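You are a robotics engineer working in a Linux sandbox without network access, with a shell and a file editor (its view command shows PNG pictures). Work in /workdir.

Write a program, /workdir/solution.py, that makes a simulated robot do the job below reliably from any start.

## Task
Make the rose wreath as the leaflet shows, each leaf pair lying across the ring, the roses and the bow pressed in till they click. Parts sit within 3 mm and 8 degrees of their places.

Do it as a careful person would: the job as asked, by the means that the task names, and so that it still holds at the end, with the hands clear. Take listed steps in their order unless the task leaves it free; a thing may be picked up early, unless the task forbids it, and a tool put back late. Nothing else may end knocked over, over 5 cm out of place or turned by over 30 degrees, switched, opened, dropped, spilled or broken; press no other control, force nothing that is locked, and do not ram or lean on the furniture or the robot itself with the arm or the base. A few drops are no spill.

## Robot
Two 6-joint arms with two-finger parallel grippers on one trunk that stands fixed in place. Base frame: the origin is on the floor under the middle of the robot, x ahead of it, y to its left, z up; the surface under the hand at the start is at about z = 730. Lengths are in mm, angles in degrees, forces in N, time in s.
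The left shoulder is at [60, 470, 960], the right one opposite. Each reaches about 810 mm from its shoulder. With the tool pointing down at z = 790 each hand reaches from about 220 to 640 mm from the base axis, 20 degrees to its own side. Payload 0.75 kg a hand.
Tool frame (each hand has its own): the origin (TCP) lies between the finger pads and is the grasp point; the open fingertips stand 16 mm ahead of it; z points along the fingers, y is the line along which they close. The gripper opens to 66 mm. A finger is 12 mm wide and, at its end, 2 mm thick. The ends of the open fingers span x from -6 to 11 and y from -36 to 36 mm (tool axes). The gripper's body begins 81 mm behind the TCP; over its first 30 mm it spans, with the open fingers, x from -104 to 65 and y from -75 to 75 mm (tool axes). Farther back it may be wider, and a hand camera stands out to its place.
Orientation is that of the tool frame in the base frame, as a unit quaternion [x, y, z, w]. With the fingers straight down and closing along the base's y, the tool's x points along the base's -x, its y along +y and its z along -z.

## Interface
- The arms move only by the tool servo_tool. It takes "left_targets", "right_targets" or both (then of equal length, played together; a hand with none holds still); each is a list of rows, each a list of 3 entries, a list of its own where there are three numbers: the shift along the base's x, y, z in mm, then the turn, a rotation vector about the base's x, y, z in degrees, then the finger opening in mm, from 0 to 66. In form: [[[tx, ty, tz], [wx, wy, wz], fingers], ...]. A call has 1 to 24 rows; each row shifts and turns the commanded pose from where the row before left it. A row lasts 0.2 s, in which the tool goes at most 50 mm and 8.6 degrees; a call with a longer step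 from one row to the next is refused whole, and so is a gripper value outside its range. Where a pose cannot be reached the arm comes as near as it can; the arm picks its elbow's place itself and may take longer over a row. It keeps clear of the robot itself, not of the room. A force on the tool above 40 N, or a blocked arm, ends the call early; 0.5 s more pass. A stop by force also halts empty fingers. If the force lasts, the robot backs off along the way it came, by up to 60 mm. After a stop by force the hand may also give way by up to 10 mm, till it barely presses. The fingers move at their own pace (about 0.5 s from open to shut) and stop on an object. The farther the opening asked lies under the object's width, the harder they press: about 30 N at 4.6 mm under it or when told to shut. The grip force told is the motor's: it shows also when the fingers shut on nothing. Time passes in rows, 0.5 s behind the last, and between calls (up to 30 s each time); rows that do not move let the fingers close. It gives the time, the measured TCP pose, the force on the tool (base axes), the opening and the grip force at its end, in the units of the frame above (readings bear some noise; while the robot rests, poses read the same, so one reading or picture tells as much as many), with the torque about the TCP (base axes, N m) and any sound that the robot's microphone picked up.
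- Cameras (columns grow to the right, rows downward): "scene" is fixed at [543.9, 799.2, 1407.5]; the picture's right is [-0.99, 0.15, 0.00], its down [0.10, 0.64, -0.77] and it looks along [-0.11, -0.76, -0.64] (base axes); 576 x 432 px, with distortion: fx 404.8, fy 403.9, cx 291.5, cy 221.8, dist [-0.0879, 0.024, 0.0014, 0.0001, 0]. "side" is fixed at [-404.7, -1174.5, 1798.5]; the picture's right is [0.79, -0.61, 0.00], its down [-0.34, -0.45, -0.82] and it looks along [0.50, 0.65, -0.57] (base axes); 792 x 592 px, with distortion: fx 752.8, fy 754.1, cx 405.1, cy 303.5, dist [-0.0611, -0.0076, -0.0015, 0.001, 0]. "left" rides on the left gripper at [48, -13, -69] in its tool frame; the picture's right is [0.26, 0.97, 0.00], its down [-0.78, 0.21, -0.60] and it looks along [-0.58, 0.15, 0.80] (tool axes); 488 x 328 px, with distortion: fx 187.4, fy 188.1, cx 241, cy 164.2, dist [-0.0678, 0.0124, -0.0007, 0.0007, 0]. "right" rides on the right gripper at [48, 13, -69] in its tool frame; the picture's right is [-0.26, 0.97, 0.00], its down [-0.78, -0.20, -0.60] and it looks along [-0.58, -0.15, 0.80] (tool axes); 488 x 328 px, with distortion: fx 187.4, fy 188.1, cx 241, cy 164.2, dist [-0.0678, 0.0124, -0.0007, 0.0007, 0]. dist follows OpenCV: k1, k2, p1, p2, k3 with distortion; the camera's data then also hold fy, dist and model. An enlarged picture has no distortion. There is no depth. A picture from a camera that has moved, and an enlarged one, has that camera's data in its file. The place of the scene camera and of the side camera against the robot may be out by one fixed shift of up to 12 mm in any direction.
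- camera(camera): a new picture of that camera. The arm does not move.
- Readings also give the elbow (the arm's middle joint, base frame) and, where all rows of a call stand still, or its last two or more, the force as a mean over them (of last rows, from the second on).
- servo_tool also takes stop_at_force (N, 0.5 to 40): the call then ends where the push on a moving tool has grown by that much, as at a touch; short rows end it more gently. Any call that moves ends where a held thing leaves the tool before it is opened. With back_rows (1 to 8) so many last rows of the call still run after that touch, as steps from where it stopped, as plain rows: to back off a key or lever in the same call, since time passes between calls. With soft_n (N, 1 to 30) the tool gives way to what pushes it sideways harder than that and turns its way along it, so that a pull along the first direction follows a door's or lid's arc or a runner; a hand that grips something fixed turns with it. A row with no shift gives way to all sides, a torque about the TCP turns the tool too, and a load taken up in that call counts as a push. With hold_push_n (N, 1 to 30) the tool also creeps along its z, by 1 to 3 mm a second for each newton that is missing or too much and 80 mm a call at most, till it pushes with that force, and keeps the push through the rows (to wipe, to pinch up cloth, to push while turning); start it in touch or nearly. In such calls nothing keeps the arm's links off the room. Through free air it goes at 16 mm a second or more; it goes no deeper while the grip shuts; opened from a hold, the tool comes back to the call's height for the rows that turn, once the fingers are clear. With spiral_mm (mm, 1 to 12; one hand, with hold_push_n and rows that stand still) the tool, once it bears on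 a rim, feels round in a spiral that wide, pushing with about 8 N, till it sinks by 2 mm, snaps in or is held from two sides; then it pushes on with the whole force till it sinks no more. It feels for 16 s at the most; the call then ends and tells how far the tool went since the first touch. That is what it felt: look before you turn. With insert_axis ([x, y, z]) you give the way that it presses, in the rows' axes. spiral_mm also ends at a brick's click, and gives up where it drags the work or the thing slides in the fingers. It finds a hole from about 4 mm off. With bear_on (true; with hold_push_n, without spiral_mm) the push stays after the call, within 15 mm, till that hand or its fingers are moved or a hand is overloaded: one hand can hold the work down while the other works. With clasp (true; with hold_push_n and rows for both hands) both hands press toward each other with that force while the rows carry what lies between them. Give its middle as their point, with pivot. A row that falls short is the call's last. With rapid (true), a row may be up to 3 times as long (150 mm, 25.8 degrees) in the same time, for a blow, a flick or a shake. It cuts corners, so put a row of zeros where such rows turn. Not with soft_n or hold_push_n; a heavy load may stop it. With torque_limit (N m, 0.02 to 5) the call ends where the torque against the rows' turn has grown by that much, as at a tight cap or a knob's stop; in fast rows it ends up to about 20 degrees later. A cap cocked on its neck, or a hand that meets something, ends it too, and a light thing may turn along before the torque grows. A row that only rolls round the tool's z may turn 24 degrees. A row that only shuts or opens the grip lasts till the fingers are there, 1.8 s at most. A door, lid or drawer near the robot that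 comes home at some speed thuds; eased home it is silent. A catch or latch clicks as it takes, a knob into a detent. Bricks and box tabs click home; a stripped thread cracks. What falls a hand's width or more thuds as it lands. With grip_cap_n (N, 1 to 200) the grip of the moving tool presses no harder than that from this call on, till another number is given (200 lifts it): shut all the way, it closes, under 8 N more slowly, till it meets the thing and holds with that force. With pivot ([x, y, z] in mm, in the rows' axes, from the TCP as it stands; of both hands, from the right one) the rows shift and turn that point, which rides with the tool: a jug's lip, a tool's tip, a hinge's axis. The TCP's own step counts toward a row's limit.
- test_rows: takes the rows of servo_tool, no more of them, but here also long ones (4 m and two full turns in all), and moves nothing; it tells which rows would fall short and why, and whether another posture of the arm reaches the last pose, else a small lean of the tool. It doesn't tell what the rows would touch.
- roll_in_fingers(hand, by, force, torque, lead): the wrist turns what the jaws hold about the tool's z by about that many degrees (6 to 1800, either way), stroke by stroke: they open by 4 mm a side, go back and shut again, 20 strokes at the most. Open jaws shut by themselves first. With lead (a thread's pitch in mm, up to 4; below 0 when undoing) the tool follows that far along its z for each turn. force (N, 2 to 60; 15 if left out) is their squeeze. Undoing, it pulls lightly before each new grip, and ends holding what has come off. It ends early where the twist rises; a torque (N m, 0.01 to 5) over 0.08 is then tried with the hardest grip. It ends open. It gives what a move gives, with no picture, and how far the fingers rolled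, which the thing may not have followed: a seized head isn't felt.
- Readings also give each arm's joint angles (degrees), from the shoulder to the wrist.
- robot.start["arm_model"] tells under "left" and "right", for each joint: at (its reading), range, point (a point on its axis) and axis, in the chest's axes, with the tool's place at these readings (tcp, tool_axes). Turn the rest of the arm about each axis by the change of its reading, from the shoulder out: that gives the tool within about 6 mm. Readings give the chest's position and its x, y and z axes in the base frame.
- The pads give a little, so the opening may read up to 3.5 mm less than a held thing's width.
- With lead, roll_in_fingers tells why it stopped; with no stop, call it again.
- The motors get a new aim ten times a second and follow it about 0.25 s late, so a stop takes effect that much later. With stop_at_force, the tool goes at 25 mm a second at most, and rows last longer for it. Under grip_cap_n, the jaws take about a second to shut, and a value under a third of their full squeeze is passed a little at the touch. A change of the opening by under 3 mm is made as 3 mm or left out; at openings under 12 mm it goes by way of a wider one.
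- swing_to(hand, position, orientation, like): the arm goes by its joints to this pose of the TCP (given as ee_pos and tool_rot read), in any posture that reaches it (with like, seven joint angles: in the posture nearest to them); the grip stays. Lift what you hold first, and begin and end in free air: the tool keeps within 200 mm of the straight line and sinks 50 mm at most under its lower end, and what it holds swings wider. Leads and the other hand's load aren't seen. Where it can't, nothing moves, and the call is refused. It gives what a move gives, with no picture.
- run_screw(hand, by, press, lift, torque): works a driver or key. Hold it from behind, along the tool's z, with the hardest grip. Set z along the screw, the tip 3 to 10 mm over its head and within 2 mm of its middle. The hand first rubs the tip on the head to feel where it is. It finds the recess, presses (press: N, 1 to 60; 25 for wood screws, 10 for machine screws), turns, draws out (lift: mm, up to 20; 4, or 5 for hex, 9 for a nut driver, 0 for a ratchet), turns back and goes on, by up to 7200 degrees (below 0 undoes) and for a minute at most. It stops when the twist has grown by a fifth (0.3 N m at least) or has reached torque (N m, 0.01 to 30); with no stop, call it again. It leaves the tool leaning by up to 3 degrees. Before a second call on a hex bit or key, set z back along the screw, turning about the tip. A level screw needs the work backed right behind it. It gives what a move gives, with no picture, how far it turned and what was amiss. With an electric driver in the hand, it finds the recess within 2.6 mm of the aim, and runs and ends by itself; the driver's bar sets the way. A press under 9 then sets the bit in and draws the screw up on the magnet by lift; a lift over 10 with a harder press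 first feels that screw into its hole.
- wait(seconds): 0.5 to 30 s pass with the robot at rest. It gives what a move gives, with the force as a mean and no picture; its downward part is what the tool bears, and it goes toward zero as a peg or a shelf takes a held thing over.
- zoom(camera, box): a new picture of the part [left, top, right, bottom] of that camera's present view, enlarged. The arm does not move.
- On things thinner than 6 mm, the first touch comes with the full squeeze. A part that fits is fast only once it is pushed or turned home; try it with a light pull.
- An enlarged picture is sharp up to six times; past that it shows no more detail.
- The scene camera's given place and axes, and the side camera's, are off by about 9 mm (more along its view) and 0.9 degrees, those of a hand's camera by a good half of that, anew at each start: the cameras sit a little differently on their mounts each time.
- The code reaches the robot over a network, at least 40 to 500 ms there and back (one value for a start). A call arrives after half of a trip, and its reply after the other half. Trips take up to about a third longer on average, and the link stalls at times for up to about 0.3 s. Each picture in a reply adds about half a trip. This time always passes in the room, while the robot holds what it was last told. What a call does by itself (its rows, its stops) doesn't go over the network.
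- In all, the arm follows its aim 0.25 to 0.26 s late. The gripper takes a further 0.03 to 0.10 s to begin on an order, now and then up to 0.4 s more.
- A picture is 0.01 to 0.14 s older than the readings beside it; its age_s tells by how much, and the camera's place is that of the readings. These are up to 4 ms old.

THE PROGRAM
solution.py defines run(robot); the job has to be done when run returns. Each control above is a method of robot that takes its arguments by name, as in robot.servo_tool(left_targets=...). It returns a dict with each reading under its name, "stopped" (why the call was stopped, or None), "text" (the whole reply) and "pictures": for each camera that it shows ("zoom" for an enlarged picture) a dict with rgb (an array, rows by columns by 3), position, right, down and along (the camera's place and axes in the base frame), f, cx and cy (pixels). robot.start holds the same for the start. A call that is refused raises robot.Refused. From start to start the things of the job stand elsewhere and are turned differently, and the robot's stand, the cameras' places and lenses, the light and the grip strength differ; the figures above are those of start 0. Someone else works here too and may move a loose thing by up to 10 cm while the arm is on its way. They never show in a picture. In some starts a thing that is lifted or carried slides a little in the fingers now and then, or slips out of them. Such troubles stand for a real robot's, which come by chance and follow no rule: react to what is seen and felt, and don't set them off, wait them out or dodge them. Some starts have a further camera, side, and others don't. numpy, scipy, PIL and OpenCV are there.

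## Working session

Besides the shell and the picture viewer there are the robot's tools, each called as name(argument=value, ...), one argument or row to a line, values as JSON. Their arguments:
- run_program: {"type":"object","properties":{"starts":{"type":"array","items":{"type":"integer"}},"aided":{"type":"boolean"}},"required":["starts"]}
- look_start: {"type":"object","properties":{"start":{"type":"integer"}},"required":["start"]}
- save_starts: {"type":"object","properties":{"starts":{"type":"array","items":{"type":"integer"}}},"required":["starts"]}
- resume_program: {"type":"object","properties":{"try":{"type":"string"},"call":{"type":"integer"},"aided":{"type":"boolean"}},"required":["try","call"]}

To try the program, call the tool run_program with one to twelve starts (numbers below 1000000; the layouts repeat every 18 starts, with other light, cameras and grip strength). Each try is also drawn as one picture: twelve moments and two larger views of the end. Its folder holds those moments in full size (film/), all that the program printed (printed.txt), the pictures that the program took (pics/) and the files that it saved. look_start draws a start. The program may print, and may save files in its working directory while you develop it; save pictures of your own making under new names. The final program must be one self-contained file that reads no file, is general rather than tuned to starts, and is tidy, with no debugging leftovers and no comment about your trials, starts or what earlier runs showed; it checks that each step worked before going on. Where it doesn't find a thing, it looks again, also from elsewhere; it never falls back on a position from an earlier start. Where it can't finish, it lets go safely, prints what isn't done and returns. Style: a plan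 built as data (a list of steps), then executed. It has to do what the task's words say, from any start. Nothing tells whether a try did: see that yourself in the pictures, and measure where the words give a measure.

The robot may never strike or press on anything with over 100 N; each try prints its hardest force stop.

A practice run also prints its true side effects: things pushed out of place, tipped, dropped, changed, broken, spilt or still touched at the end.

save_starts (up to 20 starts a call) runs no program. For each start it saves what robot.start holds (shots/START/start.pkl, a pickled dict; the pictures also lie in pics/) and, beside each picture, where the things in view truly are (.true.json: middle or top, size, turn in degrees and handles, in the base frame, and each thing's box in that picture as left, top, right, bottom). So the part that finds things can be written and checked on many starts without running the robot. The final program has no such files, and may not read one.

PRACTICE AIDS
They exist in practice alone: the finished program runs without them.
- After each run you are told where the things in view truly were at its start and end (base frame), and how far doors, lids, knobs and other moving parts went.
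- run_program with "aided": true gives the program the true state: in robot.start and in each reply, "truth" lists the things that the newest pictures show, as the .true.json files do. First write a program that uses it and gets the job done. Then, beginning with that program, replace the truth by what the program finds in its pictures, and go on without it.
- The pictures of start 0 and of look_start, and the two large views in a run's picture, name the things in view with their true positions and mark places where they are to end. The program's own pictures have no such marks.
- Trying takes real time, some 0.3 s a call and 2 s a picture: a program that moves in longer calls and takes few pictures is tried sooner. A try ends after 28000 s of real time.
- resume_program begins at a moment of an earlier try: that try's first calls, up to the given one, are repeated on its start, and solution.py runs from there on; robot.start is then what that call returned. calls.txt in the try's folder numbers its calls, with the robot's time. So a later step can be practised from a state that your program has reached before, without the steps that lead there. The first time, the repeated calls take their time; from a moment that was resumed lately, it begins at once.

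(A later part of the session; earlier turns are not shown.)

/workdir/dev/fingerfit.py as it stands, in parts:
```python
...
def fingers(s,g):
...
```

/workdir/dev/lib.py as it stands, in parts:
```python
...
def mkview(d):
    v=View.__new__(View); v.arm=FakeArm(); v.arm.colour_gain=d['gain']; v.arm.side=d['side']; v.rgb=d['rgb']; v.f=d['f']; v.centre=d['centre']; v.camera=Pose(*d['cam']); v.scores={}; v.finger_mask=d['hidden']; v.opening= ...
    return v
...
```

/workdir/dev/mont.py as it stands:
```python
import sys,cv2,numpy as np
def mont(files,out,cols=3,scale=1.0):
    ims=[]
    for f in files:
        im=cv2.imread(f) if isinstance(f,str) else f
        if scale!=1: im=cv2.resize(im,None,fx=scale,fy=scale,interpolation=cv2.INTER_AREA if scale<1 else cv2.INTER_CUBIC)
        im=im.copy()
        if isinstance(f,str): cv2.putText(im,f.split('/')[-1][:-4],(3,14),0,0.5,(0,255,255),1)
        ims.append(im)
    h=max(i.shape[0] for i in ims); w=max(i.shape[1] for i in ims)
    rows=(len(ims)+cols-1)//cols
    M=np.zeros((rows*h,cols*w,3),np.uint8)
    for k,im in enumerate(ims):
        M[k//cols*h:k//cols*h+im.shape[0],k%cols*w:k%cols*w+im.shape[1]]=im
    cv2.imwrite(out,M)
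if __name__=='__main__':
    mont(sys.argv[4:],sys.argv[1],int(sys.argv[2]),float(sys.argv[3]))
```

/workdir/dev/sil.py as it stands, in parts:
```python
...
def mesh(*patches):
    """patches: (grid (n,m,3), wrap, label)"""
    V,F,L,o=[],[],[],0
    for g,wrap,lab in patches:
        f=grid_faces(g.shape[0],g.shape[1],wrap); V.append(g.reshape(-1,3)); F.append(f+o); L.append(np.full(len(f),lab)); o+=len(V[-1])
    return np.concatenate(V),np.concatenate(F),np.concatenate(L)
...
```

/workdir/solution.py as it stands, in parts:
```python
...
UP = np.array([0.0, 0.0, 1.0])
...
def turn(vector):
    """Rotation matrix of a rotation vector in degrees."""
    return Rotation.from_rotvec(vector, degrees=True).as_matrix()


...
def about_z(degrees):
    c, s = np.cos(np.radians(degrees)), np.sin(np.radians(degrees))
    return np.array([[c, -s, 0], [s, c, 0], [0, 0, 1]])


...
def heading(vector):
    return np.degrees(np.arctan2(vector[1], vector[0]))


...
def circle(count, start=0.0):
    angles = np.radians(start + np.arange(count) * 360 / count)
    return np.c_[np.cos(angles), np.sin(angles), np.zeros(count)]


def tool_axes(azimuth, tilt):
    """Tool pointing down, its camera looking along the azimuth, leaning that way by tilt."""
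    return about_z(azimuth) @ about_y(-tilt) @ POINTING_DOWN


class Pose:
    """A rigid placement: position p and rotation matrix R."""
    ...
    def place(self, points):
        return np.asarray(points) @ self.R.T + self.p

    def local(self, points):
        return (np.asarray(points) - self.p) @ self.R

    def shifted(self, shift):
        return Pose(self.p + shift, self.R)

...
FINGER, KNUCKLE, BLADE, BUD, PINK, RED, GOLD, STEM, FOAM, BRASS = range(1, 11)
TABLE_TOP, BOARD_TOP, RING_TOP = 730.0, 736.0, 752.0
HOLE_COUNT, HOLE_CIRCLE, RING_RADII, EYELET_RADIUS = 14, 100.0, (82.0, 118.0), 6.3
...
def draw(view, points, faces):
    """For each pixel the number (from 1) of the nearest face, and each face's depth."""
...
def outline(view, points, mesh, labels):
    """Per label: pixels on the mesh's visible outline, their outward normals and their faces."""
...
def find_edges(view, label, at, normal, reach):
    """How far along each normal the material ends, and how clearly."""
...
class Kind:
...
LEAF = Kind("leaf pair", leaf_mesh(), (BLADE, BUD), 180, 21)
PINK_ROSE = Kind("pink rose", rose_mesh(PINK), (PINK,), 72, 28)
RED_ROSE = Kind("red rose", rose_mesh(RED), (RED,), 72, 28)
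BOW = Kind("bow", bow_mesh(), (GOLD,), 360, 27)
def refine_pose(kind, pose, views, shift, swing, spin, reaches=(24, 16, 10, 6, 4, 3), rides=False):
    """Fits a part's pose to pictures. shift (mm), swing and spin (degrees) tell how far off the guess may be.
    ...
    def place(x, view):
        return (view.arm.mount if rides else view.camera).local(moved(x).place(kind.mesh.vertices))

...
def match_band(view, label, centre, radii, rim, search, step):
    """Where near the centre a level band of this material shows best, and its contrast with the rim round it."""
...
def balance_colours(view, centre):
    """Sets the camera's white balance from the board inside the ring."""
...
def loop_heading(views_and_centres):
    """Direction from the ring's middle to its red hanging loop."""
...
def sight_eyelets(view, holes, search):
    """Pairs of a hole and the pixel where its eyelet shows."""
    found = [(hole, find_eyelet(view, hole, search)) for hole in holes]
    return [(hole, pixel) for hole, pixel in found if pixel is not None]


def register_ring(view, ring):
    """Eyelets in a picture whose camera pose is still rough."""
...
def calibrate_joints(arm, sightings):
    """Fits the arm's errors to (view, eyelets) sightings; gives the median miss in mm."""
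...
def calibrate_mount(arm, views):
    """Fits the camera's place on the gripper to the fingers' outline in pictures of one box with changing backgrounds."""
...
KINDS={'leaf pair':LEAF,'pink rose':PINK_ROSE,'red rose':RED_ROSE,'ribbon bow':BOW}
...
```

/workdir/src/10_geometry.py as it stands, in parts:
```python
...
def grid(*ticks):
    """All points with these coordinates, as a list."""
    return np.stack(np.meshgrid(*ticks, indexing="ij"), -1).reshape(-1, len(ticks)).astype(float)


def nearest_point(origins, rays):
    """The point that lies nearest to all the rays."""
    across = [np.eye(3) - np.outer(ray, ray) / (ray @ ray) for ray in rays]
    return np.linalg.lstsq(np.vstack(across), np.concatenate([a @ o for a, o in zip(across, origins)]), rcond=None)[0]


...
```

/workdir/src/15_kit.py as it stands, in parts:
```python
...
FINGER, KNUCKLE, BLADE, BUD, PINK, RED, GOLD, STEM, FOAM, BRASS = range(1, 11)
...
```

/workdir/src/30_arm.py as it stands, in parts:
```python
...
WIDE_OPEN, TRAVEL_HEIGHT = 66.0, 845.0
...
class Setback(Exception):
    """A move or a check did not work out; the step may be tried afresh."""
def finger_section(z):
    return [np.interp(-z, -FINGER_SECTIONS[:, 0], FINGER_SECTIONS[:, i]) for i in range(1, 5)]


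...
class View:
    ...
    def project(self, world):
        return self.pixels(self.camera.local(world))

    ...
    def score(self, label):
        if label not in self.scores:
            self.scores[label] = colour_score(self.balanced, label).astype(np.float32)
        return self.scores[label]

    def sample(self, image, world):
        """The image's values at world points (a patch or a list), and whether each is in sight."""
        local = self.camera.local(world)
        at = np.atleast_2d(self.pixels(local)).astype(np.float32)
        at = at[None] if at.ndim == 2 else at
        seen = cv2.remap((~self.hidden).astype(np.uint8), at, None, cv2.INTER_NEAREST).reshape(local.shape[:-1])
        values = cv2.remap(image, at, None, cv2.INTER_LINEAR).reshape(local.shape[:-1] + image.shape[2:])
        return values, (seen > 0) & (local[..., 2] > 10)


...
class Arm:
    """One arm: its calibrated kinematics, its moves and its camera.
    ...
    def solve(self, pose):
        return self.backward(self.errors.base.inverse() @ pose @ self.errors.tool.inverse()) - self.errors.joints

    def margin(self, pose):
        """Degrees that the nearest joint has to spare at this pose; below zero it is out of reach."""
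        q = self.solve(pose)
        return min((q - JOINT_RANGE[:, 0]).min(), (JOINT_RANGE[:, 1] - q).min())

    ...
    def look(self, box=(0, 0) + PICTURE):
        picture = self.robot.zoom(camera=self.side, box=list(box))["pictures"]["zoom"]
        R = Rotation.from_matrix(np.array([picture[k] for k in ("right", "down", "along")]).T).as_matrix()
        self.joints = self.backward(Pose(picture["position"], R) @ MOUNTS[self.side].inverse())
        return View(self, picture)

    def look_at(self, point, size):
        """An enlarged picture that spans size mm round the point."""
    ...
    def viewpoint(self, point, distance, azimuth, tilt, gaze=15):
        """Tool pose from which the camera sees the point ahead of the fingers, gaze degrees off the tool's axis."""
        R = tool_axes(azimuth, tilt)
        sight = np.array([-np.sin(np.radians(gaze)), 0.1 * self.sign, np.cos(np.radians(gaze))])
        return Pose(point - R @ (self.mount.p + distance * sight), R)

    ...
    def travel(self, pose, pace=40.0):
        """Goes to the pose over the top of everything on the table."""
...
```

```bash
cd /workdir; sed -i 's/(a patch or a list)/(a grid or a list)/' src/30_arm.py
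cat > src/45_bench.py <<'E'
# ---------------------------------------------------------------- room for the hands

# In the ring's frame: x from, x to, y from, y to, top.
FIXTURES = ((-167, 157, -402, 402, BOARD_TOP), (-136, 82, -240, -210, RING_TOP), (-136, 20, -355, -325, RING_TOP),
            (-121, 81, 260, 290, RING_TOP), (-121, 81, 340, 370, RING_TOP), (-121, -89, 184, 216, RING_TOP))
LEAFLET_FOOT, LEAFLET_HALF_WIDTH, LEAFLET_RISE = 165.0, 230.0, 1.73
PARTS_TOP = 779.0


class Relief:
    """Heights over a level grid, to tell how far a hand stays above things."""

    def __init__(self, frame, half, step, floor):
        self.frame, self.half, self.step = frame, np.array(half), step
        self.x, self.y = np.meshgrid(*(np.arange(-h, h + step / 2, step) for h in half), indexing="ij")
        self.heights = np.full(self.x.shape, floor, np.float32)

    def cells(self, points):
        at = np.round((self.frame.local(points)[..., :2] + self.half) / self.step).astype(int)
        return tuple(np.moveaxis(np.clip(at, 0, np.array(self.heights.shape) - 1), -1, 0))

    def add(self, points):
        np.maximum.at(self.heights, self.cells(points), points[:, 2])

    def widen(self, margin):
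        size = 2 * round(margin / self.step) + 1
        self.heights = cv2.dilate(self.heights, cv2.getStructuringElement(cv2.MORPH_ELLIPSE, (size, size)))
        return self

    def gap(self, points):
        return float((points[..., 2] - self.heights[self.cells(points)]).min())


def bench_relief(ring, things=()):
    """The table, the board with its holders, the ring, the leaflet, and the points of other things."""
    relief = Relief(ring, (400, 700), 2.0, TABLE_TOP)
    x, y, heights = relief.x, relief.y, relief.heights
    for x0, x1, y0, y1, top in FIXTURES:
        heights[(x0 <= x) & (x <= x1) & (y0 <= y) & (y <= y1)] = top
    heights[np.abs(np.hypot(x, y) - HOLE_CIRCLE) <= RING_RADII[1] - HOLE_CIRCLE] = RING_TOP
    leaflet = (x > LEAFLET_FOOT) & (np.abs(y) < LEAFLET_HALF_WIDTH)
    heights[leaflet] = np.minimum(TABLE_TOP + LEAFLET_RISE * (x[leaflet] - LEAFLET_FOOT + 5), 1005)
    for points in things:
        relief.add(points)
    return relief.widen(4)


@lru_cache(maxsize=None)
def finger_points(narrowest, widest):
    """Points in the tool's frame that the fingers pass between two openings."""
    points = []
    for z in (16, 13, 10, 6, 1, -5, -12, -19, -38, -58):
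        x0, x1, inner, outer = finger_section(z)
        across = np.linspace(narrowest / 2 + inner, widest / 2 + outer, 6)
        points.append(grid(np.linspace(x0, x1, 4), np.r_[-across, across], [z]))
    return np.vstack(points)


@lru_cache(maxsize=None)
def hand_points(narrowest=0.0, widest=WIDE_OPEN):
    """Points of the fingers, the gripper's body, the camera and the wrist, in the tool's frame."""
    body = grid(np.linspace(-104, 65, 14), np.linspace(-75, 75, 13), [-81])
    rims = grid([-104, 65], np.linspace(-75, 75, 13), [-96, -111])
    camera = grid([30, 48, 64], np.linspace(-32, 32, 6), [-60])
    wrist = np.vstack([55 * circle(12) + z * UP for z in (-150, -210)])
    return np.vstack([finger_points(narrowest, widest), body, rims, camera, wrist])


def vantage(arm, relief, point, distance, swing, tilt):
    """A pose in reach and clear of things from which the camera sees the point, as near as may be to the one asked."""
    options = sorted(((more_tilt, farther, share) for more_tilt in (0, 10, 20, 30, 40) for farther in (0, 40, 90, 160)
                      for share in (1, 0.5, 0)), key=lambda option: option[0] / 10 + option[1] / 30 + 3 * (1 - option[2]))
    for more_tilt, farther, share in options:
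        pose = arm.viewpoint(point, distance + farther, arm.azimuth(point) + share * swing, tilt + more_tilt)
        if arm.margin(pose) > 5 and relief.gap(pose.place(hand_points())) > 25 and pose.p[2] > PARTS_TOP + 40:
            return pose
    raise Setback(f"the {arm.side} hand has no place from which to look at {np.round(point)}")


E
cat > src/60_finding.py <<'E'
# ---------------------------------------------------------------- finding the loose parts

SIGHT_LEVEL = 757.0
USUAL_AREA = {LEAF: 1200, PINK_ROSE: 1600, RED_ROSE: 1600, BOW: 2400}


@dataclass(eq=False)
class Sighting:
    """A patch of a part's colour on the table; oddness tells how unlike a part it is."""

    kind: Kind
    point: np.ndarray
    footprint: np.ndarray
    oddness: float


def spot_parts(views, ring, seated):
    """The patches that may be loose parts, in a mosaic of the views."""
    step = 2.0
    x, y = np.meshgrid(np.arange(-240, 260, step), np.arange(-620, 620, step), indexing="ij")
    world = ring.place(np.stack([x, y, 0 * x + SIGHT_LEVEL - ring.p[2]], -1))
    searched = ((x < LEAFLET_FOOT) | (np.abs(y) > LEAFLET_HALF_WIDTH + 15))
    sightings = []
    for kind in KINDS:
        mosaic, steepest = np.zeros(x.shape), np.full(x.shape, 0.45)
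        for view in views:
            values, seen = view.sample(view.score(kind.colours[0]), world)
            steepness = seen * (view.camera.p[2] - SIGHT_LEVEL) / np.linalg.norm(world - view.camera.p, axis=-1)
            mosaic, steepest = np.where(steepness > steepest, values, mosaic), np.maximum(steepest, steepness)
        taken = [pose.place(kind.mesh.vertices) for other, pose in seated if other is kind]
        if kind in (PINK_ROSE, RED_ROSE):
            taken.append(ring.place(grid(np.arange(122, 146, 3), np.arange(-12, 13, 3), [0])))
        free = np.ones(x.shape, np.uint8)
        for points in taken:
            i, j = np.round((ring.local(points)[:, :2] - [x[0, 0], y[0, 0]]) / step).astype(int).T
            free[i, j] = 0
        free = cv2.erode(free, np.ones((13, 13)))
        mask = cv2.morphologyEx(((mosaic > 0.5) & searched).astype(np.uint8) * free, cv2.MORPH_OPEN, np.ones((2, 2)))
        count, numbers = cv2.connectedComponents(cv2.dilate(mask, cv2.getStructuringElement(cv2.MORPH_ELLIPSE, (11, 11))))
        for number in range(1, count):
            points = world[(numbers == number) & (mask > 0)]
            share = len(points) * step ** 2 / USUAL_AREA[kind]
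            if 0.15 < share < 3.2:
                footprint = points + (PARTS_TOP - SIGHT_LEVEL - 6 * (kind is LEAF)) * UP
                sightings.append(Sighting(kind, points.mean(0), footprint, max(abs(np.log(share)) - 0.6, 0)))
    return sightings


def postures(kind):
    """Rotations in which a part may be found."""
    for tilt, bearing in kind.rests:
        lying = turn(np.cross(circle(1, bearing)[0], UP) * tilt)
        for yaw in range(0, kind.symmetry if tilt % 180 == 0 else 360, 20):
            yield about_z(yaw) @ lying


def silhouette(view, kind, pose):
    numbers, _ = draw(view, view.camera.local(pose.place(kind.mesh.vertices)), kind.mesh.faces)
    return np.r_[False, np.isin(kind.mesh.labels, kind.colours)][numbers].astype(np.float32)


def evidence(view, kind):
    """For each pixel from 1 (the part's colour) to -1 (something else); 0 behind the fingers."""
    return (2 * np.max([view.score(label) for label in kind.colours], axis=0) - 1) * ~view.hidden


def recognise(kind, point, views):
    """The pose of the part that the views show near the point, and the share of its outline found."""
    def coarse(image):
        return cv2.resize(image.astype(np.float32), None, fx=0.25, fy=0.25, interpolation=cv2.INTER_AREA)

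    search = 20
    signs = [evidence(view, kind) for view in views]
    padded = [np.pad(coarse(sign), search) for sign in signs]
    guesses = []
    for R in postures(kind):
        total, rays = 0, []
        for view, image in zip(views, padded):
            match = cv2.matchTemplate(image, coarse(silhouette(view, kind, Pose(point - R @ kind.middle, R))), cv2.TM_CCORR)
            _, best, _, at = cv2.minMaxLoc(match)
            total += best
            rays.append(view.rays(view.project(point) + 4 * (np.array(at) - search)))
        origins = [view.camera.p for view in views]
        middle = nearest_point(origins, rays)
        miss = max(np.linalg.norm(np.cross(middle - o, ray)) / np.linalg.norm(ray) for o, ray in zip(origins, rays))
        if miss < 8 and TABLE_TOP < middle[2] < PARTS_TOP + 10:
            guesses.append((total, Pose(middle - R @ kind.middle, R)))
    fits = []
    for _, guess in sorted(guesses, key=lambda pair: -pair[0])[:8]:
        pose, found = refine_pose(kind, guess, views, 5, 6, 12, (14, 10, 6, 4, 3))
        fits.append((pose, found, sum((silhouette(view, kind, pose) * sign).sum() for view, sign in zip(views, signs))))
    if not fits:
        return None, 0.0
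    fullest = max(max(cover for _, _, cover in fits), 1)
    return max(fits, key=lambda fit: fit[1] + fit[2] / fullest)[:2]


def survey_views(arm, ring, aside):
    """Pictures of the arm's side of the table; aside moves the viewpoints for a second look."""
    views, relief = [], bench_relief(ring)
    for ahead in (110, -20, -150):
        point = ring.place([ahead + aside / 4, (320 + aside) * arm.sign, 0])
        arm.travel(vantage(arm, relief, point, 320, -arm.azimuth(point), 0))
        views.append(arm.look())
    return views


def measure(arm, relief, kind, point):
    """Looks at a part from two sides; gives its pose, or None."""
    views = []
    arm.grip = WIDE_OPEN
    for swing, tilt in ((30, 25), (-30, 5)):
        arm.travel(vantage(arm, relief, point, 165, swing, tilt))
        views.append(arm.look_at(point, 130))
    pose, found = recognise(kind, point, views)
    return pose if found > 0.5 else None


E
cat > src/50_setup.py <<'E'
RING_AREA = np.array([470.0, 0.0, RING_TOP])
CALIBRATION_VIEWS = ((230, 0, 15), (210, -55, 25), (215, 60, 5), (200, 25, 42), (260, -25, -8), (190, 85, 28),
                     (200, -85, 10), (300, 0, 35))
FINGER_BOX = (104, 30, 384, 218)


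def park(arm):
    arm.travel(Pose([260, 400 * arm.sign, 980], tool_axes(-20 * arm.sign, 0)))


def glimpse_ring(arm, area):
    """A picture of the ring and its middle, or None."""
    for ahead, aside in ((0, 0), (70, 0), (-70, 0), (0, 110), (0, -110)):
        point = area + [ahead, aside, 0]
        poses = (arm.viewpoint(point, 380, 0.5 * arm.azimuth(point), tilt) for tilt in (15, 22, 30, 38))
        pose = next((pose for pose in poses if arm.margin(pose) > 4), None)
        if pose is None:
            continue
        arm.travel(pose)
        view = arm.look()
        centre, contrast = match_band(view, FOAM, area, RING_RADII, 14, 240, 4)
        if contrast > 0.4:
            balance_colours(view, centre)
            return arm.look_at(centre, 340), centre
    return None


def locate_ring(arms):
    glimpses = []
    for arm in arms:
        glimpses.append(glimpse_ring(arm, RING_AREA))
        park(arm)
    if None in glimpses:
        raise Setback("the ring is not to be seen")
    yaw = loop_heading(glimpses)
    return Pose(np.mean([centre for _, centre in glimpses], axis=0), about_z(yaw if abs(yaw) > 10 else 0))


def calibrate(arm, ring):
    """Fits the camera's mount to the fingers, and the arm's errors to the ring's eyelets seen from many sides."""
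    views, finger_views = [], []
    for distance, swing, tilt in CALIBRATION_VIEWS:
        for nearer in (0, 40, 80, 120):
            azimuth = arm.azimuth(ring.p)
            pose = arm.viewpoint(ring.p - nearer * circle(1, azimuth)[0], distance, azimuth + swing, tilt)
            pose = pose.shifted(max(865 - pose.p[2], 0) * UP)
            if arm.margin(pose) > 4 and ring.local(pose.p)[0] < 60:
                arm.move(pose, floor=880)
                finger_views.append(arm.look(FINGER_BOX))
                views.append(arm.look_at(ring.p, 250))
                break
    park(arm)
    finger_views.append(arm.look(FINGER_BOX))
    if calibrate_mount(arm, finger_views) < 0.3:
        raise Setback(f"the {arm.side} camera does not make out its fingers")
    holes = ring.place(HOLE_CIRCLE * circle(HOLE_COUNT))
    for search in (None, 5):
        sightings = []
        for view in views:
            view.camera, view.finger_mask = arm.pose(view.joints) @ arm.mount, None
            eyelets = register_ring(view, ring) if search is None else sight_eyelets(view, holes, search)
            if len(eyelets) >= 3:
                sightings.append((view, eyelets))
        if len(sightings) < 3 or calibrate_joints(arm, sightings) > 1.5:
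            raise Setback(f"the {arm.side} camera does not make out the ring's eyelets")


E
cat > dev/spy.py <<'E'
import pickle, os, time, contextlib, traceback
np.set_printoptions(suppress=True,linewidth=220,precision=1)
TK={'leaf pair':LEAF,'pink rose':PINK_ROSE,'red rose':RED_ROSE,'ribbon bow':BOW}
class G: off=np.zeros(3); robot=None; moves=[]; keep=[]
class Spy:
    def __init__(s,robot): s.r=robot; s.start=robot.start; s.n=0; s.truth=robot.start.get('truth') or []; s.last=None; s.Refused=robot.Refused; G.robot=s; s.t=0
    def __getattr__(s,k):
        def f(**kw):
            r=getattr(s.r,k)(**kw); s.n+=1; s.t=r.get('time_s',s.t)
            if r.get('truth'): s.truth=r['truth']
            if k=='servo_tool':
                s.last=r
                extra=[l for l in r['text'].split('\n') if not l.startswith(('left','right','chest','time_s','truth','stopped in'))]
                if extra or r['stopped']: print('   #',s.n,'stopped:',(r['stopped'] or '')[:110],'|',' / '.join(extra)[:300])
            return r
        return f
def set_off(ring):
    t=[t for t in (G.robot.start.get('truth') or []) if t['name']=='wreath project board']
    if t: G.off=ring.p-[t[0]['centre'][0]+5,t[0]['centre'][1],752]
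def tstr(p):
    ts=[t for t in G.robot.truth if t['name'] in TK]
    if not ts: return ''
    t=min(ts,key=lambda t:np.linalg.norm(np.array(t['centre'])+G.off-p))
    return 'TRUE %s %s yaw %s tilt %s'%(t['name'][:4],np.array(t['centre'])+G.off,t['yaw'],t['tilt'])
def pstr(kind,pose):
    V=kind.mesh.vertices; c=pose.place((V.min(0)+V.max(0))/2)
    return 'tip %s c %s yaw %.1f tilt %.1f '%(pose.p,c,heading(pose.R[:,0]),pose.tilt)+tstr(c)
def overlay(v,pts,mesh,labels):
    im=np.ascontiguousarray(v.rgb[...,::-1]).copy()
    for lab,at,n,f in outline(v,pts,mesh,labels):
        gap,drop=find_edges(v,lab,at,n,3)
        for a,g,d in zip(at,gap,drop): cv2.circle(im,tuple(np.round(a*16).astype(int)),14,(255,255,0) if d>.3 and abs(g)<1.5 else (0,0,255),-1,cv2.LINE_AA,4)
    return im
def dump(v): return dict(gain=v.arm.colour_gain,side=v.arm.side,rgb=v.rgb,f=v.f,centre=v.centre,cam=(v.camera.p,v.camera.R),hidden=v.hidden,opening=v.opening)
_move=Arm.move
def move(self,pose,pace=40.0,floor=None,touching=False):
    before=(self.command.copy(),self.joints.copy()); n=G.robot.n
    r=_move(self,pose,pace,floor,touching)
    G.moves.append(dict(side=self.side,before=before,goal=self.solve(pose),command=self.command.copy(),joints=self.joints.copy(),way=self.way.copy(),touching=touching,stopped=r,n=G.robot.n,pace=pace,force=self.force))
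    return r
Arm.move=move
def spied(body):
    def run(robot):
        t0=time.time()
        with open('log.txt','w',buffering=1) as f, contextlib.redirect_stdout(f):
            try: body(Spy(robot))
            except BaseException: traceback.print_exc(file=f)
            print('END calls',G.robot.n,'robot time',G.robot.t,'real %.0f cpu %.0f'%(time.time()-t0,time.process_time()))
        pickle.dump(G.moves,open('moves.pkl','wb'))
        if G.keep: pickle.dump(G.keep,open('keep.pkl','wb'))
    return run
E
cat > dev/x7.py <<'E'
@spied
def run(robot):
    arms=[Arm(robot,'right'),Arm(robot,'left')]
    for a in arms[::-1]: park(a)
    ring=locate_ring(arms); set_off(ring)
    for a in arms: calibrate(a,ring)
    print('ring',ring.p,heading(ring.R[:,0]),'off',G.off,'#',robot.n)
    views=[v for a in arms for v in survey_views(a,ring,0)]
    G.keep.append(('survey',(ring.p,ring.R),G.off,robot.start['truth'],[dump(v) for v in views]))
    S=spot_parts(views,ring,[]); relief=bench_relief(ring)
    global recognise
    rec=recognise
    def recognise(kind,point,views):
        t=time.time(); pose,found=rec(kind,point,views); G.keep.append((kind.name,point,robot.truth,[dump(v) for v in views]))
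        print('   found %.2f t %.1f'%(found,time.time()-t),pstr(kind,pose) if pose else ''); return pose,found
    for s in S:
        print(s.kind.name,s.point,len(s.footprint)*4,'odd %.2f'%s.oddness,tstr(s.point))
        a=min(arms,key=lambda a:np.linalg.norm(a.shoulder-s.point))
        try: measure(a,relief,s.kind,s.point)
        except Setback as e: print(e)
        if abs(ring.local(s.point)[1])<200: park(a)
E
cat > b.sh <<'E'
#!/bin/bash
cd /workdir; cat src/*.py "$@" > solution.py; python3 -m py_compile solution.py
E
chmod +x b.sh; ./b.sh dev/spy.py dev/x7.py; python3 -c "import pyflakes" 
```

```text
Traceback (most recent call last):
  File "<string>", line 1, in <module>
    import pyflakes
ModuleNotFoundError: No module named 'pyflakes'
```

run_program(
  starts=[7,8,15],
  aided=true,
)

```text
start 7: the program ran to its end; ended at 272 s after 158 calls; force stops 0; side effects: none; picture: runs/023_start7/film.png
truly, at the start (base frame, mm): leaf pair middle [372.0, -378.0, 746.0], turned 160.0 degrees; leaf pair middle [409.0, -206.0, 745.0], turned 148.0 degrees; leaf pair middle [523.0, -175.0, 755.0], turned -90.0 degrees; leaf pair middle [647.0, -210.0, 752.0], turned 12.0 degrees; leaf pair middle [399.0, -290.0, 755.0], turned -90.0 degrees; leaf pair middle [476.0, -365.0, 746.0], turned 5.0 degrees; leaf pair middle [567.0, -308.0, 752.0], turned -120.0 degrees; ribbon bow middle [606.0, 231.0, 747.0], turned 142.0 degrees; pink rose middle [418.0, 468.0, 750.0], turned 10.0 degrees; red rose middle [499.0, 405.0, 759.0], turned -90.0 degrees; pink rose middle [632.0, 444.0, 747.0], turned 179.0 degrees; pink rose middle [636.0, 387.0, 756.0], turned -164.0 degrees; red rose middle [499.0, 325.0, 759.0], turned -90.0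 degrees; pink rose middle [527.0, 500.0, 750.0], turned 57.0 degrees; wreath ring middle [533.0, 50.0, 744.0], turned -90.0 degrees; wreath project board middle [514.0, 50.0, 741.0], turned -90.0 degrees
truly, at the end (base frame, mm): leaf pair middle [372.0, -378.0, 746.0], turned 160.0 degrees; leaf pair middle [409.0, -206.0, 745.0], turned 148.0 degrees; leaf pair middle [523.0, -175.0, 755.0], turned -90.0 degrees; leaf pair middle [647.0, -210.0, 752.0], turned 12.0 degrees; leaf pair middle [399.0, -290.0, 755.0], turned -90.0 degrees; leaf pair middle [476.0, -365.0, 746.0], turned 5.0 degrees; leaf pair middle [567.0, -308.0, 752.0], turned -120.0 degrees; ribbon bow middle [606.0, 231.0, 747.0], turned 142.0 degrees; pink rose middle [418.0, 468.0, 750.0], turned 10.0 degrees; red rose middle [499.0, 405.0, 759.0], turned -90.0 degrees; pink rose middle [632.0, 444.0, 747.0], turned 179.0 degrees; pink rose middle [636.0, 387.0, 756.0], turned -164.0 degrees; red rose middle [499.0, 325.0, 759.0], turned -90.0 degrees; pink rose middle [527.0, 500.0, 750.0], turned 57.0 degrees; pink t-shirt middle [826.0, -359.0, 762.0], its own corners (two of the hem, then the upper outer ends) [[905.0, -354.0, 731.0], [833.0, -363.0, 731.0], [777.0, -261.0, 731.0], [881.0, -436.0, 731.0]], the middle of its top edge [742.0, -337.0, 735.0], 21% lying open; wreath leaflet middle [789.0, 50.0, 863.0], turned -90.0 degrees

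start 8: the program ran to its end; ended at 203 s after 130 calls; force stops 0; side effects: none; picture: runs/023_start8/film.png
truly, at the start (base frame, mm): leaf pair middle [286.0, -310.0, 739.0], turned -94.0 degrees; leaf pair middle [470.0, -192.0, 745.0], turned 162.0 degrees; leaf pair middle [593.0, -314.0, 752.0], turned 103.0 degrees; leaf pair middle [535.0, -225.0, 755.0], turned -90.0 degrees; leaf pair middle [352.0, -438.0, 746.0], turned 24.0 degrees; leaf pair middle [487.0, -309.0, 745.0], turned 147.0 degrees; leaf pair middle [529.0, -398.0, 743.0], turned -156.0 degrees; ribbon bow middle [418.0, 172.0, 747.0], turned 180.0 degrees; pink rose middle [364.0, 354.0, 759.0], turned -90.0 degrees; red rose middle [445.0, 415.0, 750.0], turned 172.0 degrees; pink rose middle [523.0, 439.0, 750.0], turned 13.0 degrees; pink rose middle [372.0, 433.0, 750.0], turned -99.0 degrees; red rose middle [449.0, 274.0, 759.0], turned -90.0 degrees; pink rose middle [587.0, 317.0, 756.0], turned 90.0 degrees; wreath ring middle [483.0, 0.0, 744.0], turned -90.0 degrees; wreath project board middle [464.0, 0.0, 741.0], turned -90.0 degrees
truly, at the end (base frame, mm): leaf pair middle [286.0, -310.0, 739.0], turned -94.0 degrees; leaf pair middle [470.0, -192.0, 745.0], turned 162.0 degrees; leaf pair middle [593.0, -314.0, 752.0], turned 103.0 degrees; leaf pair middle [535.0, -225.0, 755.0], turned -90.0 degrees; leaf pair middle [352.0, -438.0, 746.0], turned 24.0 degrees; leaf pair middle [487.0, -309.0, 745.0], turned 147.0 degrees; leaf pair middle [529.0, -398.0, 743.0], turned -156.0 degrees; ribbon bow middle [418.0, 172.0, 747.0], turned 180.0 degrees; pink rose middle [364.0, 354.0, 759.0], turned -90.0 degrees; red rose middle [445.0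, 415.0, 750.0], turned 172.0 degrees; pink rose middle [523.0, 439.0, 750.0], turned 13.0 degrees; pink rose middle [372.0, 433.0, 750.0], turned -99.0 degrees; red rose middle [449.0, 274.0, 759.0], turned -90.0 degrees; pink rose middle [587.0, 317.0, 756.0], turned 90.0 degrees; pink t-shirt middle [776.0, -409.0, 762.0], its own corners (two of the hem, then the upper outer ends) [[855.0, -405.0, 731.0], [783.0, -413.0, 731.0], [727.0, -311.0, 731.0], [831.0, -486.0, 731.0]], the middle of its top edge [692.0, -387.0, 735.0], 21% lying open; wreath leaflet middle [739.0, 0.0, 863.0], turned -90.0 degrees

start 15: the program ran to its end; ended at 240 s after 145 calls; force stops 0; side effects: none; picture: runs/023_start15/film.png
truly, at the start (base frame, mm): leaf pair middle [324.0, -483.0, 752.0], turned -15.0 degrees; leaf pair middle [291.0, -395.0, 746.0], turned 83.0 degrees; leaf pair middle [472.0, -308.0, 755.0], turned 93.0 degrees; leaf pair middle [574.0, -345.0, 752.0], turned -39.0 degrees; leaf pair middle [370.0, -538.0, 746.0], turned -11.0 degrees; leaf pair middle [405.0, -361.0, 752.0], turned -95.0 degrees; leaf pair middle [539.0, -452.0, 752.0], turned -135.0 degrees; ribbon bow middle [322.0, 80.0, 749.0], turned -39.0 degrees; pink rose middle [364.0, 254.0, 759.0], turned -90.0 degrees; red rose middle [607.0, 361.0, 750.0], turned -64.0 degrees; pink rose middle [481.0, 318.0, 750.0], turned 21.0 degrees; pink rose middle [573.0, 270.0, 756.0], turned 131.0 degrees; red rose middle [449.0, 174.0, 759.0], turned -90.0 degrees; pink rose middle [534.0, 174.0, 759.0], turned -90.0 degrees; wreath ring middle [483.0, -100.0, 744.0], turned -90.0 degrees; wreath project board middle [464.0, -100.0, 741.0], turned -90.0 degrees
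truly, at the end (base frame, mm): leaf pair middle [324.0, -483.0, 752.0], turned -15.0 degrees; leaf pair middle [291.0, -395.0, 746.0], turned 83.0 degrees; leaf pair middle [472.0, -308.0, 755.0], turned 93.0 degrees; leaf pair middle [574.0, -345.0, 752.0], turned -39.0 degrees; leaf pair middle [370.0, -538.0, 746.0], turned -11.0 degrees; leaf pair middle [405.0, -361.0, 752.0], turned -95.0 degrees; leaf pair middle [539.0, -452.0, 752.0], turned -135.0 degrees; ribbon bow middle [322.0, 80.0, 749.0], turned -39.0 degrees; pink rose middle [364.0, 254.0, 759.0], turned -90.0 degrees; red rose middle [607.0, 361.0, 750.0], turned -64.0 degrees; pink rose middle [481.0, 318.0, 750.0], turned 21.0 degrees; pink rose middle [573.0, 270.0, 756.0], turned 131.0 degrees; red rose middle [449.0, 174.0, 759.0], turned -90.0 degrees; pink rose middle [534.0, 174.0, 759.0], turned -90.0 degrees; pink t-shirt middle [776.0, -509.0, 762.0], its own corners (two of the hem, then the upper outer ends) [[855.0, -505.0, 731.0], [783.0, -513.0, 731.0], [727.0, -411.0, 731.0], [831.0, -586.0, 731.0]], the middle of its top edge [692.0, -487.0, 735.0], 21% lying open; wreath ring middle [483.0, -100.0, 744.0], turned -90.0 degrees
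```

```bash
cd /workdir; cat runs/023_start*/log.txt | cut -c1-200
```

```text
ring [ 480.8 -102.6  752. ] 0.0 off [11.8 -2.6  0. ] # 57
leaf pair [ 303.  -393.9  757. ] 740 odd 0.00 TRUE leaf [ 302.8 -397.6  746. ] yaw 83.0 tilt 0
   found 0.92 t 1.1 tip [ 301.3 -396.6  731.9] c [ 301.9 -396.7  748.4] yaw 82.2 tilt 2.2 TRUE leaf [ 302.8 -397.6  746. ] yaw 83.0 tilt 0
leaf pair [ 337.9 -481.6  757. ] 892 odd 0.00 TRUE leaf [ 335.8 -485.6  752. ] yaw -15.0 tilt 0
   found 0.94 t 1.0 tip [ 335.4 -484.8  736.4] c [ 335.4 -484.8  752.9] yaw 165.2 tilt 0.3 TRUE leaf [ 335.8 -485.6  752. ] yaw -15.0 tilt 0
leaf pair [ 382.5 -534.2  757. ] 724 odd 0.00 TRUE leaf [ 381.8 -540.6  746. ] yaw -11.0 tilt 0
   found 0.92 t 1.0 tip [ 381.4 -539.7  729.8] c [ 381.5 -539.7  746.3] yaw -11.1 tilt 0.4 TRUE leaf [ 381.8 -540.6  746. ] yaw -11.0 tilt 0
leaf pair [ 418.  -361.4  757. ] 796 odd 0.00 TRUE leaf [ 416.8 -363.6  752. ] yaw -95.0 tilt 0
   found 0.95 t 1.1 tip [ 416.7 -363.3  735.6] c [ 416.7 -363.3  752.1] yaw 85.0 tilt 0.2 TRUE leaf [ 416.8 -363.6  752. ] yaw -95.0 tilt 0
leaf pair [ 485.3 -306.7  757. ] 776 odd 0.00 TRUE leaf [ 483.8 -310.6  755. ] yaw 93.0 tilt 1
   found 0.94 t 0.7 tip [ 484.1 -310.1  738.5] c [ 484.  -309.9  755. ] yaw 93.3 tilt 0.9 TRUE leaf [ 483.8 -310.6  755. ] yaw 93.0 tilt 1
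leaf pair [ 552.1 -452.1  757. ] 840 odd 0.00 TRUE leaf [ 550.8 -454.6  752. ] yaw -135.0 tilt 0
   found 0.96 t 0.9 tip [ 550.7 -454.   736.1] c [ 550.6 -454.1  752.6] yaw 44.7 tilt 0.5 TRUE leaf [ 550.8 -454.6  752. ] yaw -135.0 tilt 0
leaf pair [ 587.3 -345.4  757. ] 816 odd 0.00 TRUE leaf [ 585.8 -347.6  752. ] yaw -39.0 tilt 0
   found 0.95 t 0.9 tip [ 585.8 -347.4  735.9] c [ 585.7 -347.3  752.4] yaw 140.9 tilt 0.3 TRUE leaf [ 585.8 -347.6  752. ] yaw -39.0 tilt 0
pink rose [376.8 257.4 757. ] 1844 odd 0.00 TRUE pink [375.8 251.4 759. ] yaw -90.0 tilt 0
   found 0.92 t 0.9 tip [376.2 252.5 738.4] c [376.6 252.5 757.9] yaw -14.6 tilt 1.3 TRUE pink [375.8 251.4 759. ] yaw -90.0 tilt 0
pink rose [494.5 318.3 757. ] 1560 odd 0.00 TRUE pink [492.8 315.4 750. ] yaw 21.0 tilt 0
   found 0.89 t 0.6 tip [492.4 315.7 730.6] c [493.1 315.8 750.1] yaw 23.9 tilt 0.6 TRUE pink [492.8 315.4 750. ] yaw 21.0 tilt 0
pink rose [551.9 175.2 757. ] 1888 odd 0.00 TRUE pink [545.8 171.4 759. ] yaw -90.0 tilt 0
   found 0.92 t 0.6 tip [546.1 172.9 739.4] c [546.6 172.7 758.8] yaw -15.3 tilt 0.9 TRUE pink [545.8 171.4 759. ] yaw -90.0 tilt 0
pink rose [591.3 272.2 757. ] 1888 odd 0.00 TRUE pink [584.8 267.4 756. ] yaw 131.0 tilt 0
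   found 0.93 t 0.6 tip [585.7 268.3 736.8] c [586.  269.1 756.2] yaw 60.8 tilt 0.5 TRUE pink [584.8 267.4 756. ] yaw 131.0 tilt 0
red rose [464.3 174.6 757. ] 1464 odd 0.00 TRUE red  [460.8 171.4 759. ] yaw -90.0 tilt 0
   found 0.93 t 0.6 tip [460.7 173.  739.4] c [461.2 172.6 758.8] yaw -15.0 tilt 1.0 TRUE red  [460.8 171.4 759. ] yaw -90.0 tilt 0
red rose [620.2 362.5 757. ] 1368 odd 0.00 TRUE red  [618.8 358.4 750. ] yaw -64.0 tilt 0
   found 0.93 t 0.5 tip [618.1 359.7 731.1] c [617.9 360.4 750.6] yaw 82.1 tilt 0.8 TRUE red  [618.8 358.4 750. ] yaw -64.0 tilt 0
bow [335.1  87.2 757. ] 1360 odd 0.00 TRUE ribb [333.8  77.4 749. ] yaw -39.0 tilt 42
   found 0.85 t 0.9 tip [351.4  82.  737. ] c [333.7  77.5 749.4] yaw -38.8 tilt 41.6 TRUE ribb [333.8  77.4 749. ] yaw -39.0 tilt 42
END calls 145 robot time 239.9 real 108 cpu 16
ring [509.1  44.9 752. ] 0.0 off [-9.9 -5.1  0. ] # 61
leaf pair [ 362.7 -377.5  757. ] 824 odd 0.00 TRUE leaf [ 362.1 -383.1  746. ] yaw 160.0 tilt 0
   found 0.93 t 1.0 tip [ 361.3 -383.2  729.6] c [ 361.5 -383.1  746.1] yaw 159.8 tilt 0.7 TRUE leaf [ 362.1 -383.1  746. ] yaw 160.0 tilt 0
leaf pair [ 391.7 -210.4  757. ] 408 odd 0.48 TRUE leaf [ 399.1 -211.1  745. ] yaw 148.0 tilt 65
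   found 0.89 t 1.0 tip [ 406.4 -198.3  737.5] c [ 398.5 -211.   744.5] yaw -32.4 tilt 64.6 TRUE leaf [ 399.1 -211.1  745. ] yaw 148.0 tilt 65
leaf pair [ 390.3 -293.4  757. ] 836 odd 0.00 TRUE leaf [ 389.1 -295.1  755. ] yaw -90.0 tilt 0
   found 0.92 t 1.1 tip [ 388.6 -294.6  738.7] c [ 388.7 -294.6  755.2] yaw 89.9 tilt 0.5 TRUE leaf [ 389.1 -295.1  755. ] yaw -90.0 tilt 0
leaf pair [ 468.3 -364.3  757. ] 792 odd 0.00 TRUE leaf [ 466.1 -370.1  746. ] yaw 5.0 tilt 0
   found 0.90 t 0.8 tip [ 465.1 -370.2  729.7] c [ 465.2 -370.2  746.2] yaw 4.8 tilt 0.3 TRUE leaf [ 466.1 -370.1  746. ] yaw 5.0 tilt 0
leaf pair [ 514.  -178.7  757. ] 916 odd 0.00 TRUE leaf [ 513.1 -180.1  755. ] yaw -90.0 tilt 0
   found 0.94 t 0.7 tip [ 512.6 -180.1  738.5] c [ 512.7 -180.2  755. ] yaw 90.0 tilt 0.5 TRUE leaf [ 513.1 -180.1  755. ] yaw -90.0 tilt 0
leaf pair [ 557.1 -311.   757. ] 864 odd 0.00 TRUE leaf [ 557.1 -313.1  752. ] yaw -120.0 tilt 0
   found 0.95 t 0.9 tip [ 555.5 -313.1  735.5] c [ 556.2 -313.5  752. ] yaw 60.5 tilt 2.6 TRUE leaf [ 557.1 -313.1  752. ] yaw -120.0 tilt 0
leaf pair [ 616.  -218.3  757. ] 372 odd 0.57 TRUE leaf [ 637.1 -215.1  752. ] yaw 12.0 tilt 0
   found 0.94 t 0.7 tip [ 636.4 -215.4  734.7] c [ 636.6 -215.6  751.2] yaw 12.3 tilt 0.7 TRUE leaf [ 637.1 -215.1  752. ] yaw 12.0 tilt 0
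leaf pair [ 657.2 -209.3  757. ] 280 odd 0.86 TRUE leaf [ 637.1 -215.1  752. ] yaw 12.0 tilt 0
   found 0.94 t 0.7 tip [ 636.4 -215.5  735. ] c [ 636.7 -215.7  751.5] yaw 12.3 tilt 1.0 TRUE leaf [ 637.1 -215.1  752. ] yaw 12.0 tilt 0
pink rose [410.6 466.3 757. ] 1532 odd 0.00 TRUE pink [408.1 462.9 750. ] yaw 10.0 tilt 0
   found 0.90 t 0.7 tip [408.7 462.9 730.4] c [409.5 463.2 749.8] yaw 12.3 tilt 0.3 TRUE pink [408.1 462.9 750. ] yaw 10.0 tilt 0
pink rose [519.9 498.  757. ] 1540 odd 0.00 TRUE pink [517.1 494.9 750. ] yaw 57.0 tilt 0
   found 0.90 t 0.5 tip [518.2 494.4 730.6] c [518.7 494.9 750. ] yaw 60.1 tilt 0.6 TRUE pink [517.1 494.9 750. ] yaw 57.0 tilt 0
pink rose [629.  406.1 757. ] 3552 odd 0.20 TRUE pink [626.1 381.9 756. ] yaw -164.0 tilt 0
   found 0.86 t 0.5 tip [628.4 381.5 736.4] c [628.5 382.2 755.8] yaw 53.0 tilt 1.2 TRUE pink [626.1 381.9 756. ] yaw -164.0 tilt 0
red rose [492.6 322.8 757. ] 1372 odd 0.00 TRUE red  [489.1 319.9 759. ] yaw -90.0 tilt 0
   found 0.93 t 0.6 tip [490.  320.  739.5] c [490.6 319.6 759. ] yaw -14.6 tilt 0.8 TRUE red  [489.1 319.9 759. ] yaw -90.0 tilt 0
red rose [492.5 405.8 757. ] 1384 odd 0.00 TRUE red  [489.1 399.9 759. ] yaw -90.0 tilt 0
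   found 0.93 t 0.7 tip [490.3 400.3 739.2] c [490.5 400.7 758.7] yaw 56.9 tilt 1.0 TRUE red  [489.1 399.9 759. ] yaw -90.0 tilt 0
bow [596.6 224.6 757. ] 1752 odd 0.00 TRUE ribb [596.1 225.9 747. ] yaw 142.0 tilt 22
   found 0.89 t 1.1 tip [584.5 209.7 737. ] c [596.3 224.7 748.1] yaw 142.1 tilt 21.9 TRUE ribb [596.1 225.9 747. ] yaw 142.0 tilt 22
END calls 158 robot time 271.7 real 119 cpu 16
ring [459.    0.7 752. ] 0.0 off [-10.    0.7   0. ] # 64
leaf pair [ 342.7 -430.9  757. ] 660 odd 0.00 TRUE leaf [ 342.  -437.3  746. ] yaw 24.0 tilt 0
   found 0.85 t 1.2 tip [ 340.7 -435.4  729.6] c [ 341.2 -436.1  746.1] yaw 24.2 tilt 3.0 TRUE leaf [ 342.  -437.3  746. ] yaw 24.0 tilt 0
leaf pair [ 477.6 -300.8  757. ] 276 odd 0.87 TRUE leaf [ 477.  -308.3  745. ] yaw 147.0 tilt 65
   found 0.79 t 0.9 tip [ 468.1 -320.4  737. ] c [ 476.1 -308.1  744.5] yaw 146.9 tilt 63.0 TRUE leaf [ 477.  -308.3  745. ] yaw 147.0 tilt 65
leaf pair [ 518.5 -386.8  757. ] 524 odd 0.23 TRUE leaf [ 519.  -397.3  743. ] yaw -156.0 tilt 55
   found 0.90 t 0.9 tip [ 524.1 -409.1  733.6] c [ 518.6 -396.7  743. ] yaw -156.3 tilt 55.3 TRUE leaf [ 519.  -397.3  743. ] yaw -156.0 tilt 55
leaf pair [ 526.7 -222.   757. ] 864 odd 0.00 TRUE leaf [ 525.  -224.3  755. ] yaw -90.0 tilt 0
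   found 0.94 t 1.1 tip [ 524.9 -223.9  738.7] c [ 524.7 -224.   755.2] yaw 90.1 tilt 0.6 TRUE leaf [ 525.  -224.3  755. ] yaw -90.0 tilt 0
leaf pair [ 583.5 -310.   757. ] 780 odd 0.00 TRUE leaf [ 583.  -313.3  752. ] yaw 103.0 tilt 0
   found 0.95 t 1.1 tip [ 582.3 -312.9  735.9] c [ 582.5 -312.9  752.4] yaw 103.1 tilt 0.8 TRUE leaf [ 583.  -313.3  752. ] yaw 103.0 tilt 0
pink rose [356.3 360.3 757. ] 1948 odd 0.00 TRUE pink [354.  354.7 759. ] yaw -90.0 tilt 0
   found 0.88 t 0.7 tip [355.5 355.7 739.9] c [356.2 355.5 759.3] yaw -15.2 tilt 0.4 TRUE pink [354.  354.7 759. ] yaw -90.0 tilt 0
pink rose [364.9 437.  757. ] 1516 odd 0.00 TRUE pink [362.  433.7 750. ] yaw -99.0 tilt 0
   found 0.90 t 0.8 tip [363.4 434.5 730.9] c [364.3 434.2 750.4] yaw -23.0 tilt 0.4 TRUE pink [362.  433.7 750. ] yaw -99.0 tilt 0
pink rose [516.1 440.8 757. ] 1516 odd 0.00 TRUE pink [513.  439.7 750. ] yaw 13.0 tilt 0
   found 0.90 t 0.6 tip [514.8 438.4 730. ] c [515.5 438.5 749.5] yaw 16.0 tilt 0.5 TRUE pink [513.  439.7 750. ] yaw 13.0 tilt 0
pink rose [582.8 318.9 757. ] 2004 odd 0.00 TRUE pink [577.  317.7 756. ] yaw 90.0 tilt 0
   found 0.92 t 0.5 tip [578.4 315.6 736.1] c [579.  316.  755.5] yaw 19.5 tilt 0.7 TRUE pink [577.  317.7 756. ] yaw 90.0 tilt 0
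red rose [438.7 416.8 757. ] 1340 odd 0.00 TRUE red  [435.  415.7 750. ] yaw 172.0 tilt 0
   found 0.93 t 0.5 tip [437.5 414.7 729.9] c [438.1 415.3 749.4] yaw 29.2 tilt 0.7 TRUE red  [435.  415.7 750. ] yaw 172.0 tilt 0
red rose [443.2 276.5 757. ] 1352 odd 0.00 TRUE red  [439.  274.7 759. ] yaw -90.0 tilt 0
   found 0.91 t 0.6 tip [440.5 275.3 739.2] c [441.1 275.1 758.7] yaw -14.9 tilt 0.7 TRUE red  [439.  274.7 759. ] yaw -90.0 tilt 0
bow [410.8 170.1 757. ] 1672 odd 0.00 TRUE ribb [408.  172.7 747. ] yaw 180.0 tilt 22
   found 0.89 t 0.9 tip [408.1 153.  737. ] c [408.2 172.1 747.9] yaw 179.8 tilt 22.3 TRUE ribb [408.  172.7 747. ] yaw 180.0 tilt 22
END calls 130 robot time 202.7 real 96 cpu 15
```

```bash
cd /workdir; cat > tmp/a.py <<'E'
import sys; sys.path.insert(0,'dev')
from lib import *
K=pickle.load(open('runs/023_start8/keep.pkl','rb')); _,ring,off,truth,vs=K[0]; vs=[mkview(d) for d in vs]
rows=[np.hstack([v.rgb[...,::-1] for v in vs[:3]]),np.hstack([np.dstack([v.score(BUD),v.score(BLADE),v.hidden*0.4])*255 for v in vs[:3]]).astype(np.uint8),np.hstack([v.rgb[...,::-1] for v in vs[3:]])]
cv2.imwrite('tmp/m.png',np.vstack(rows))
E
python3 tmp/a.py
```

```text
(no output)
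```

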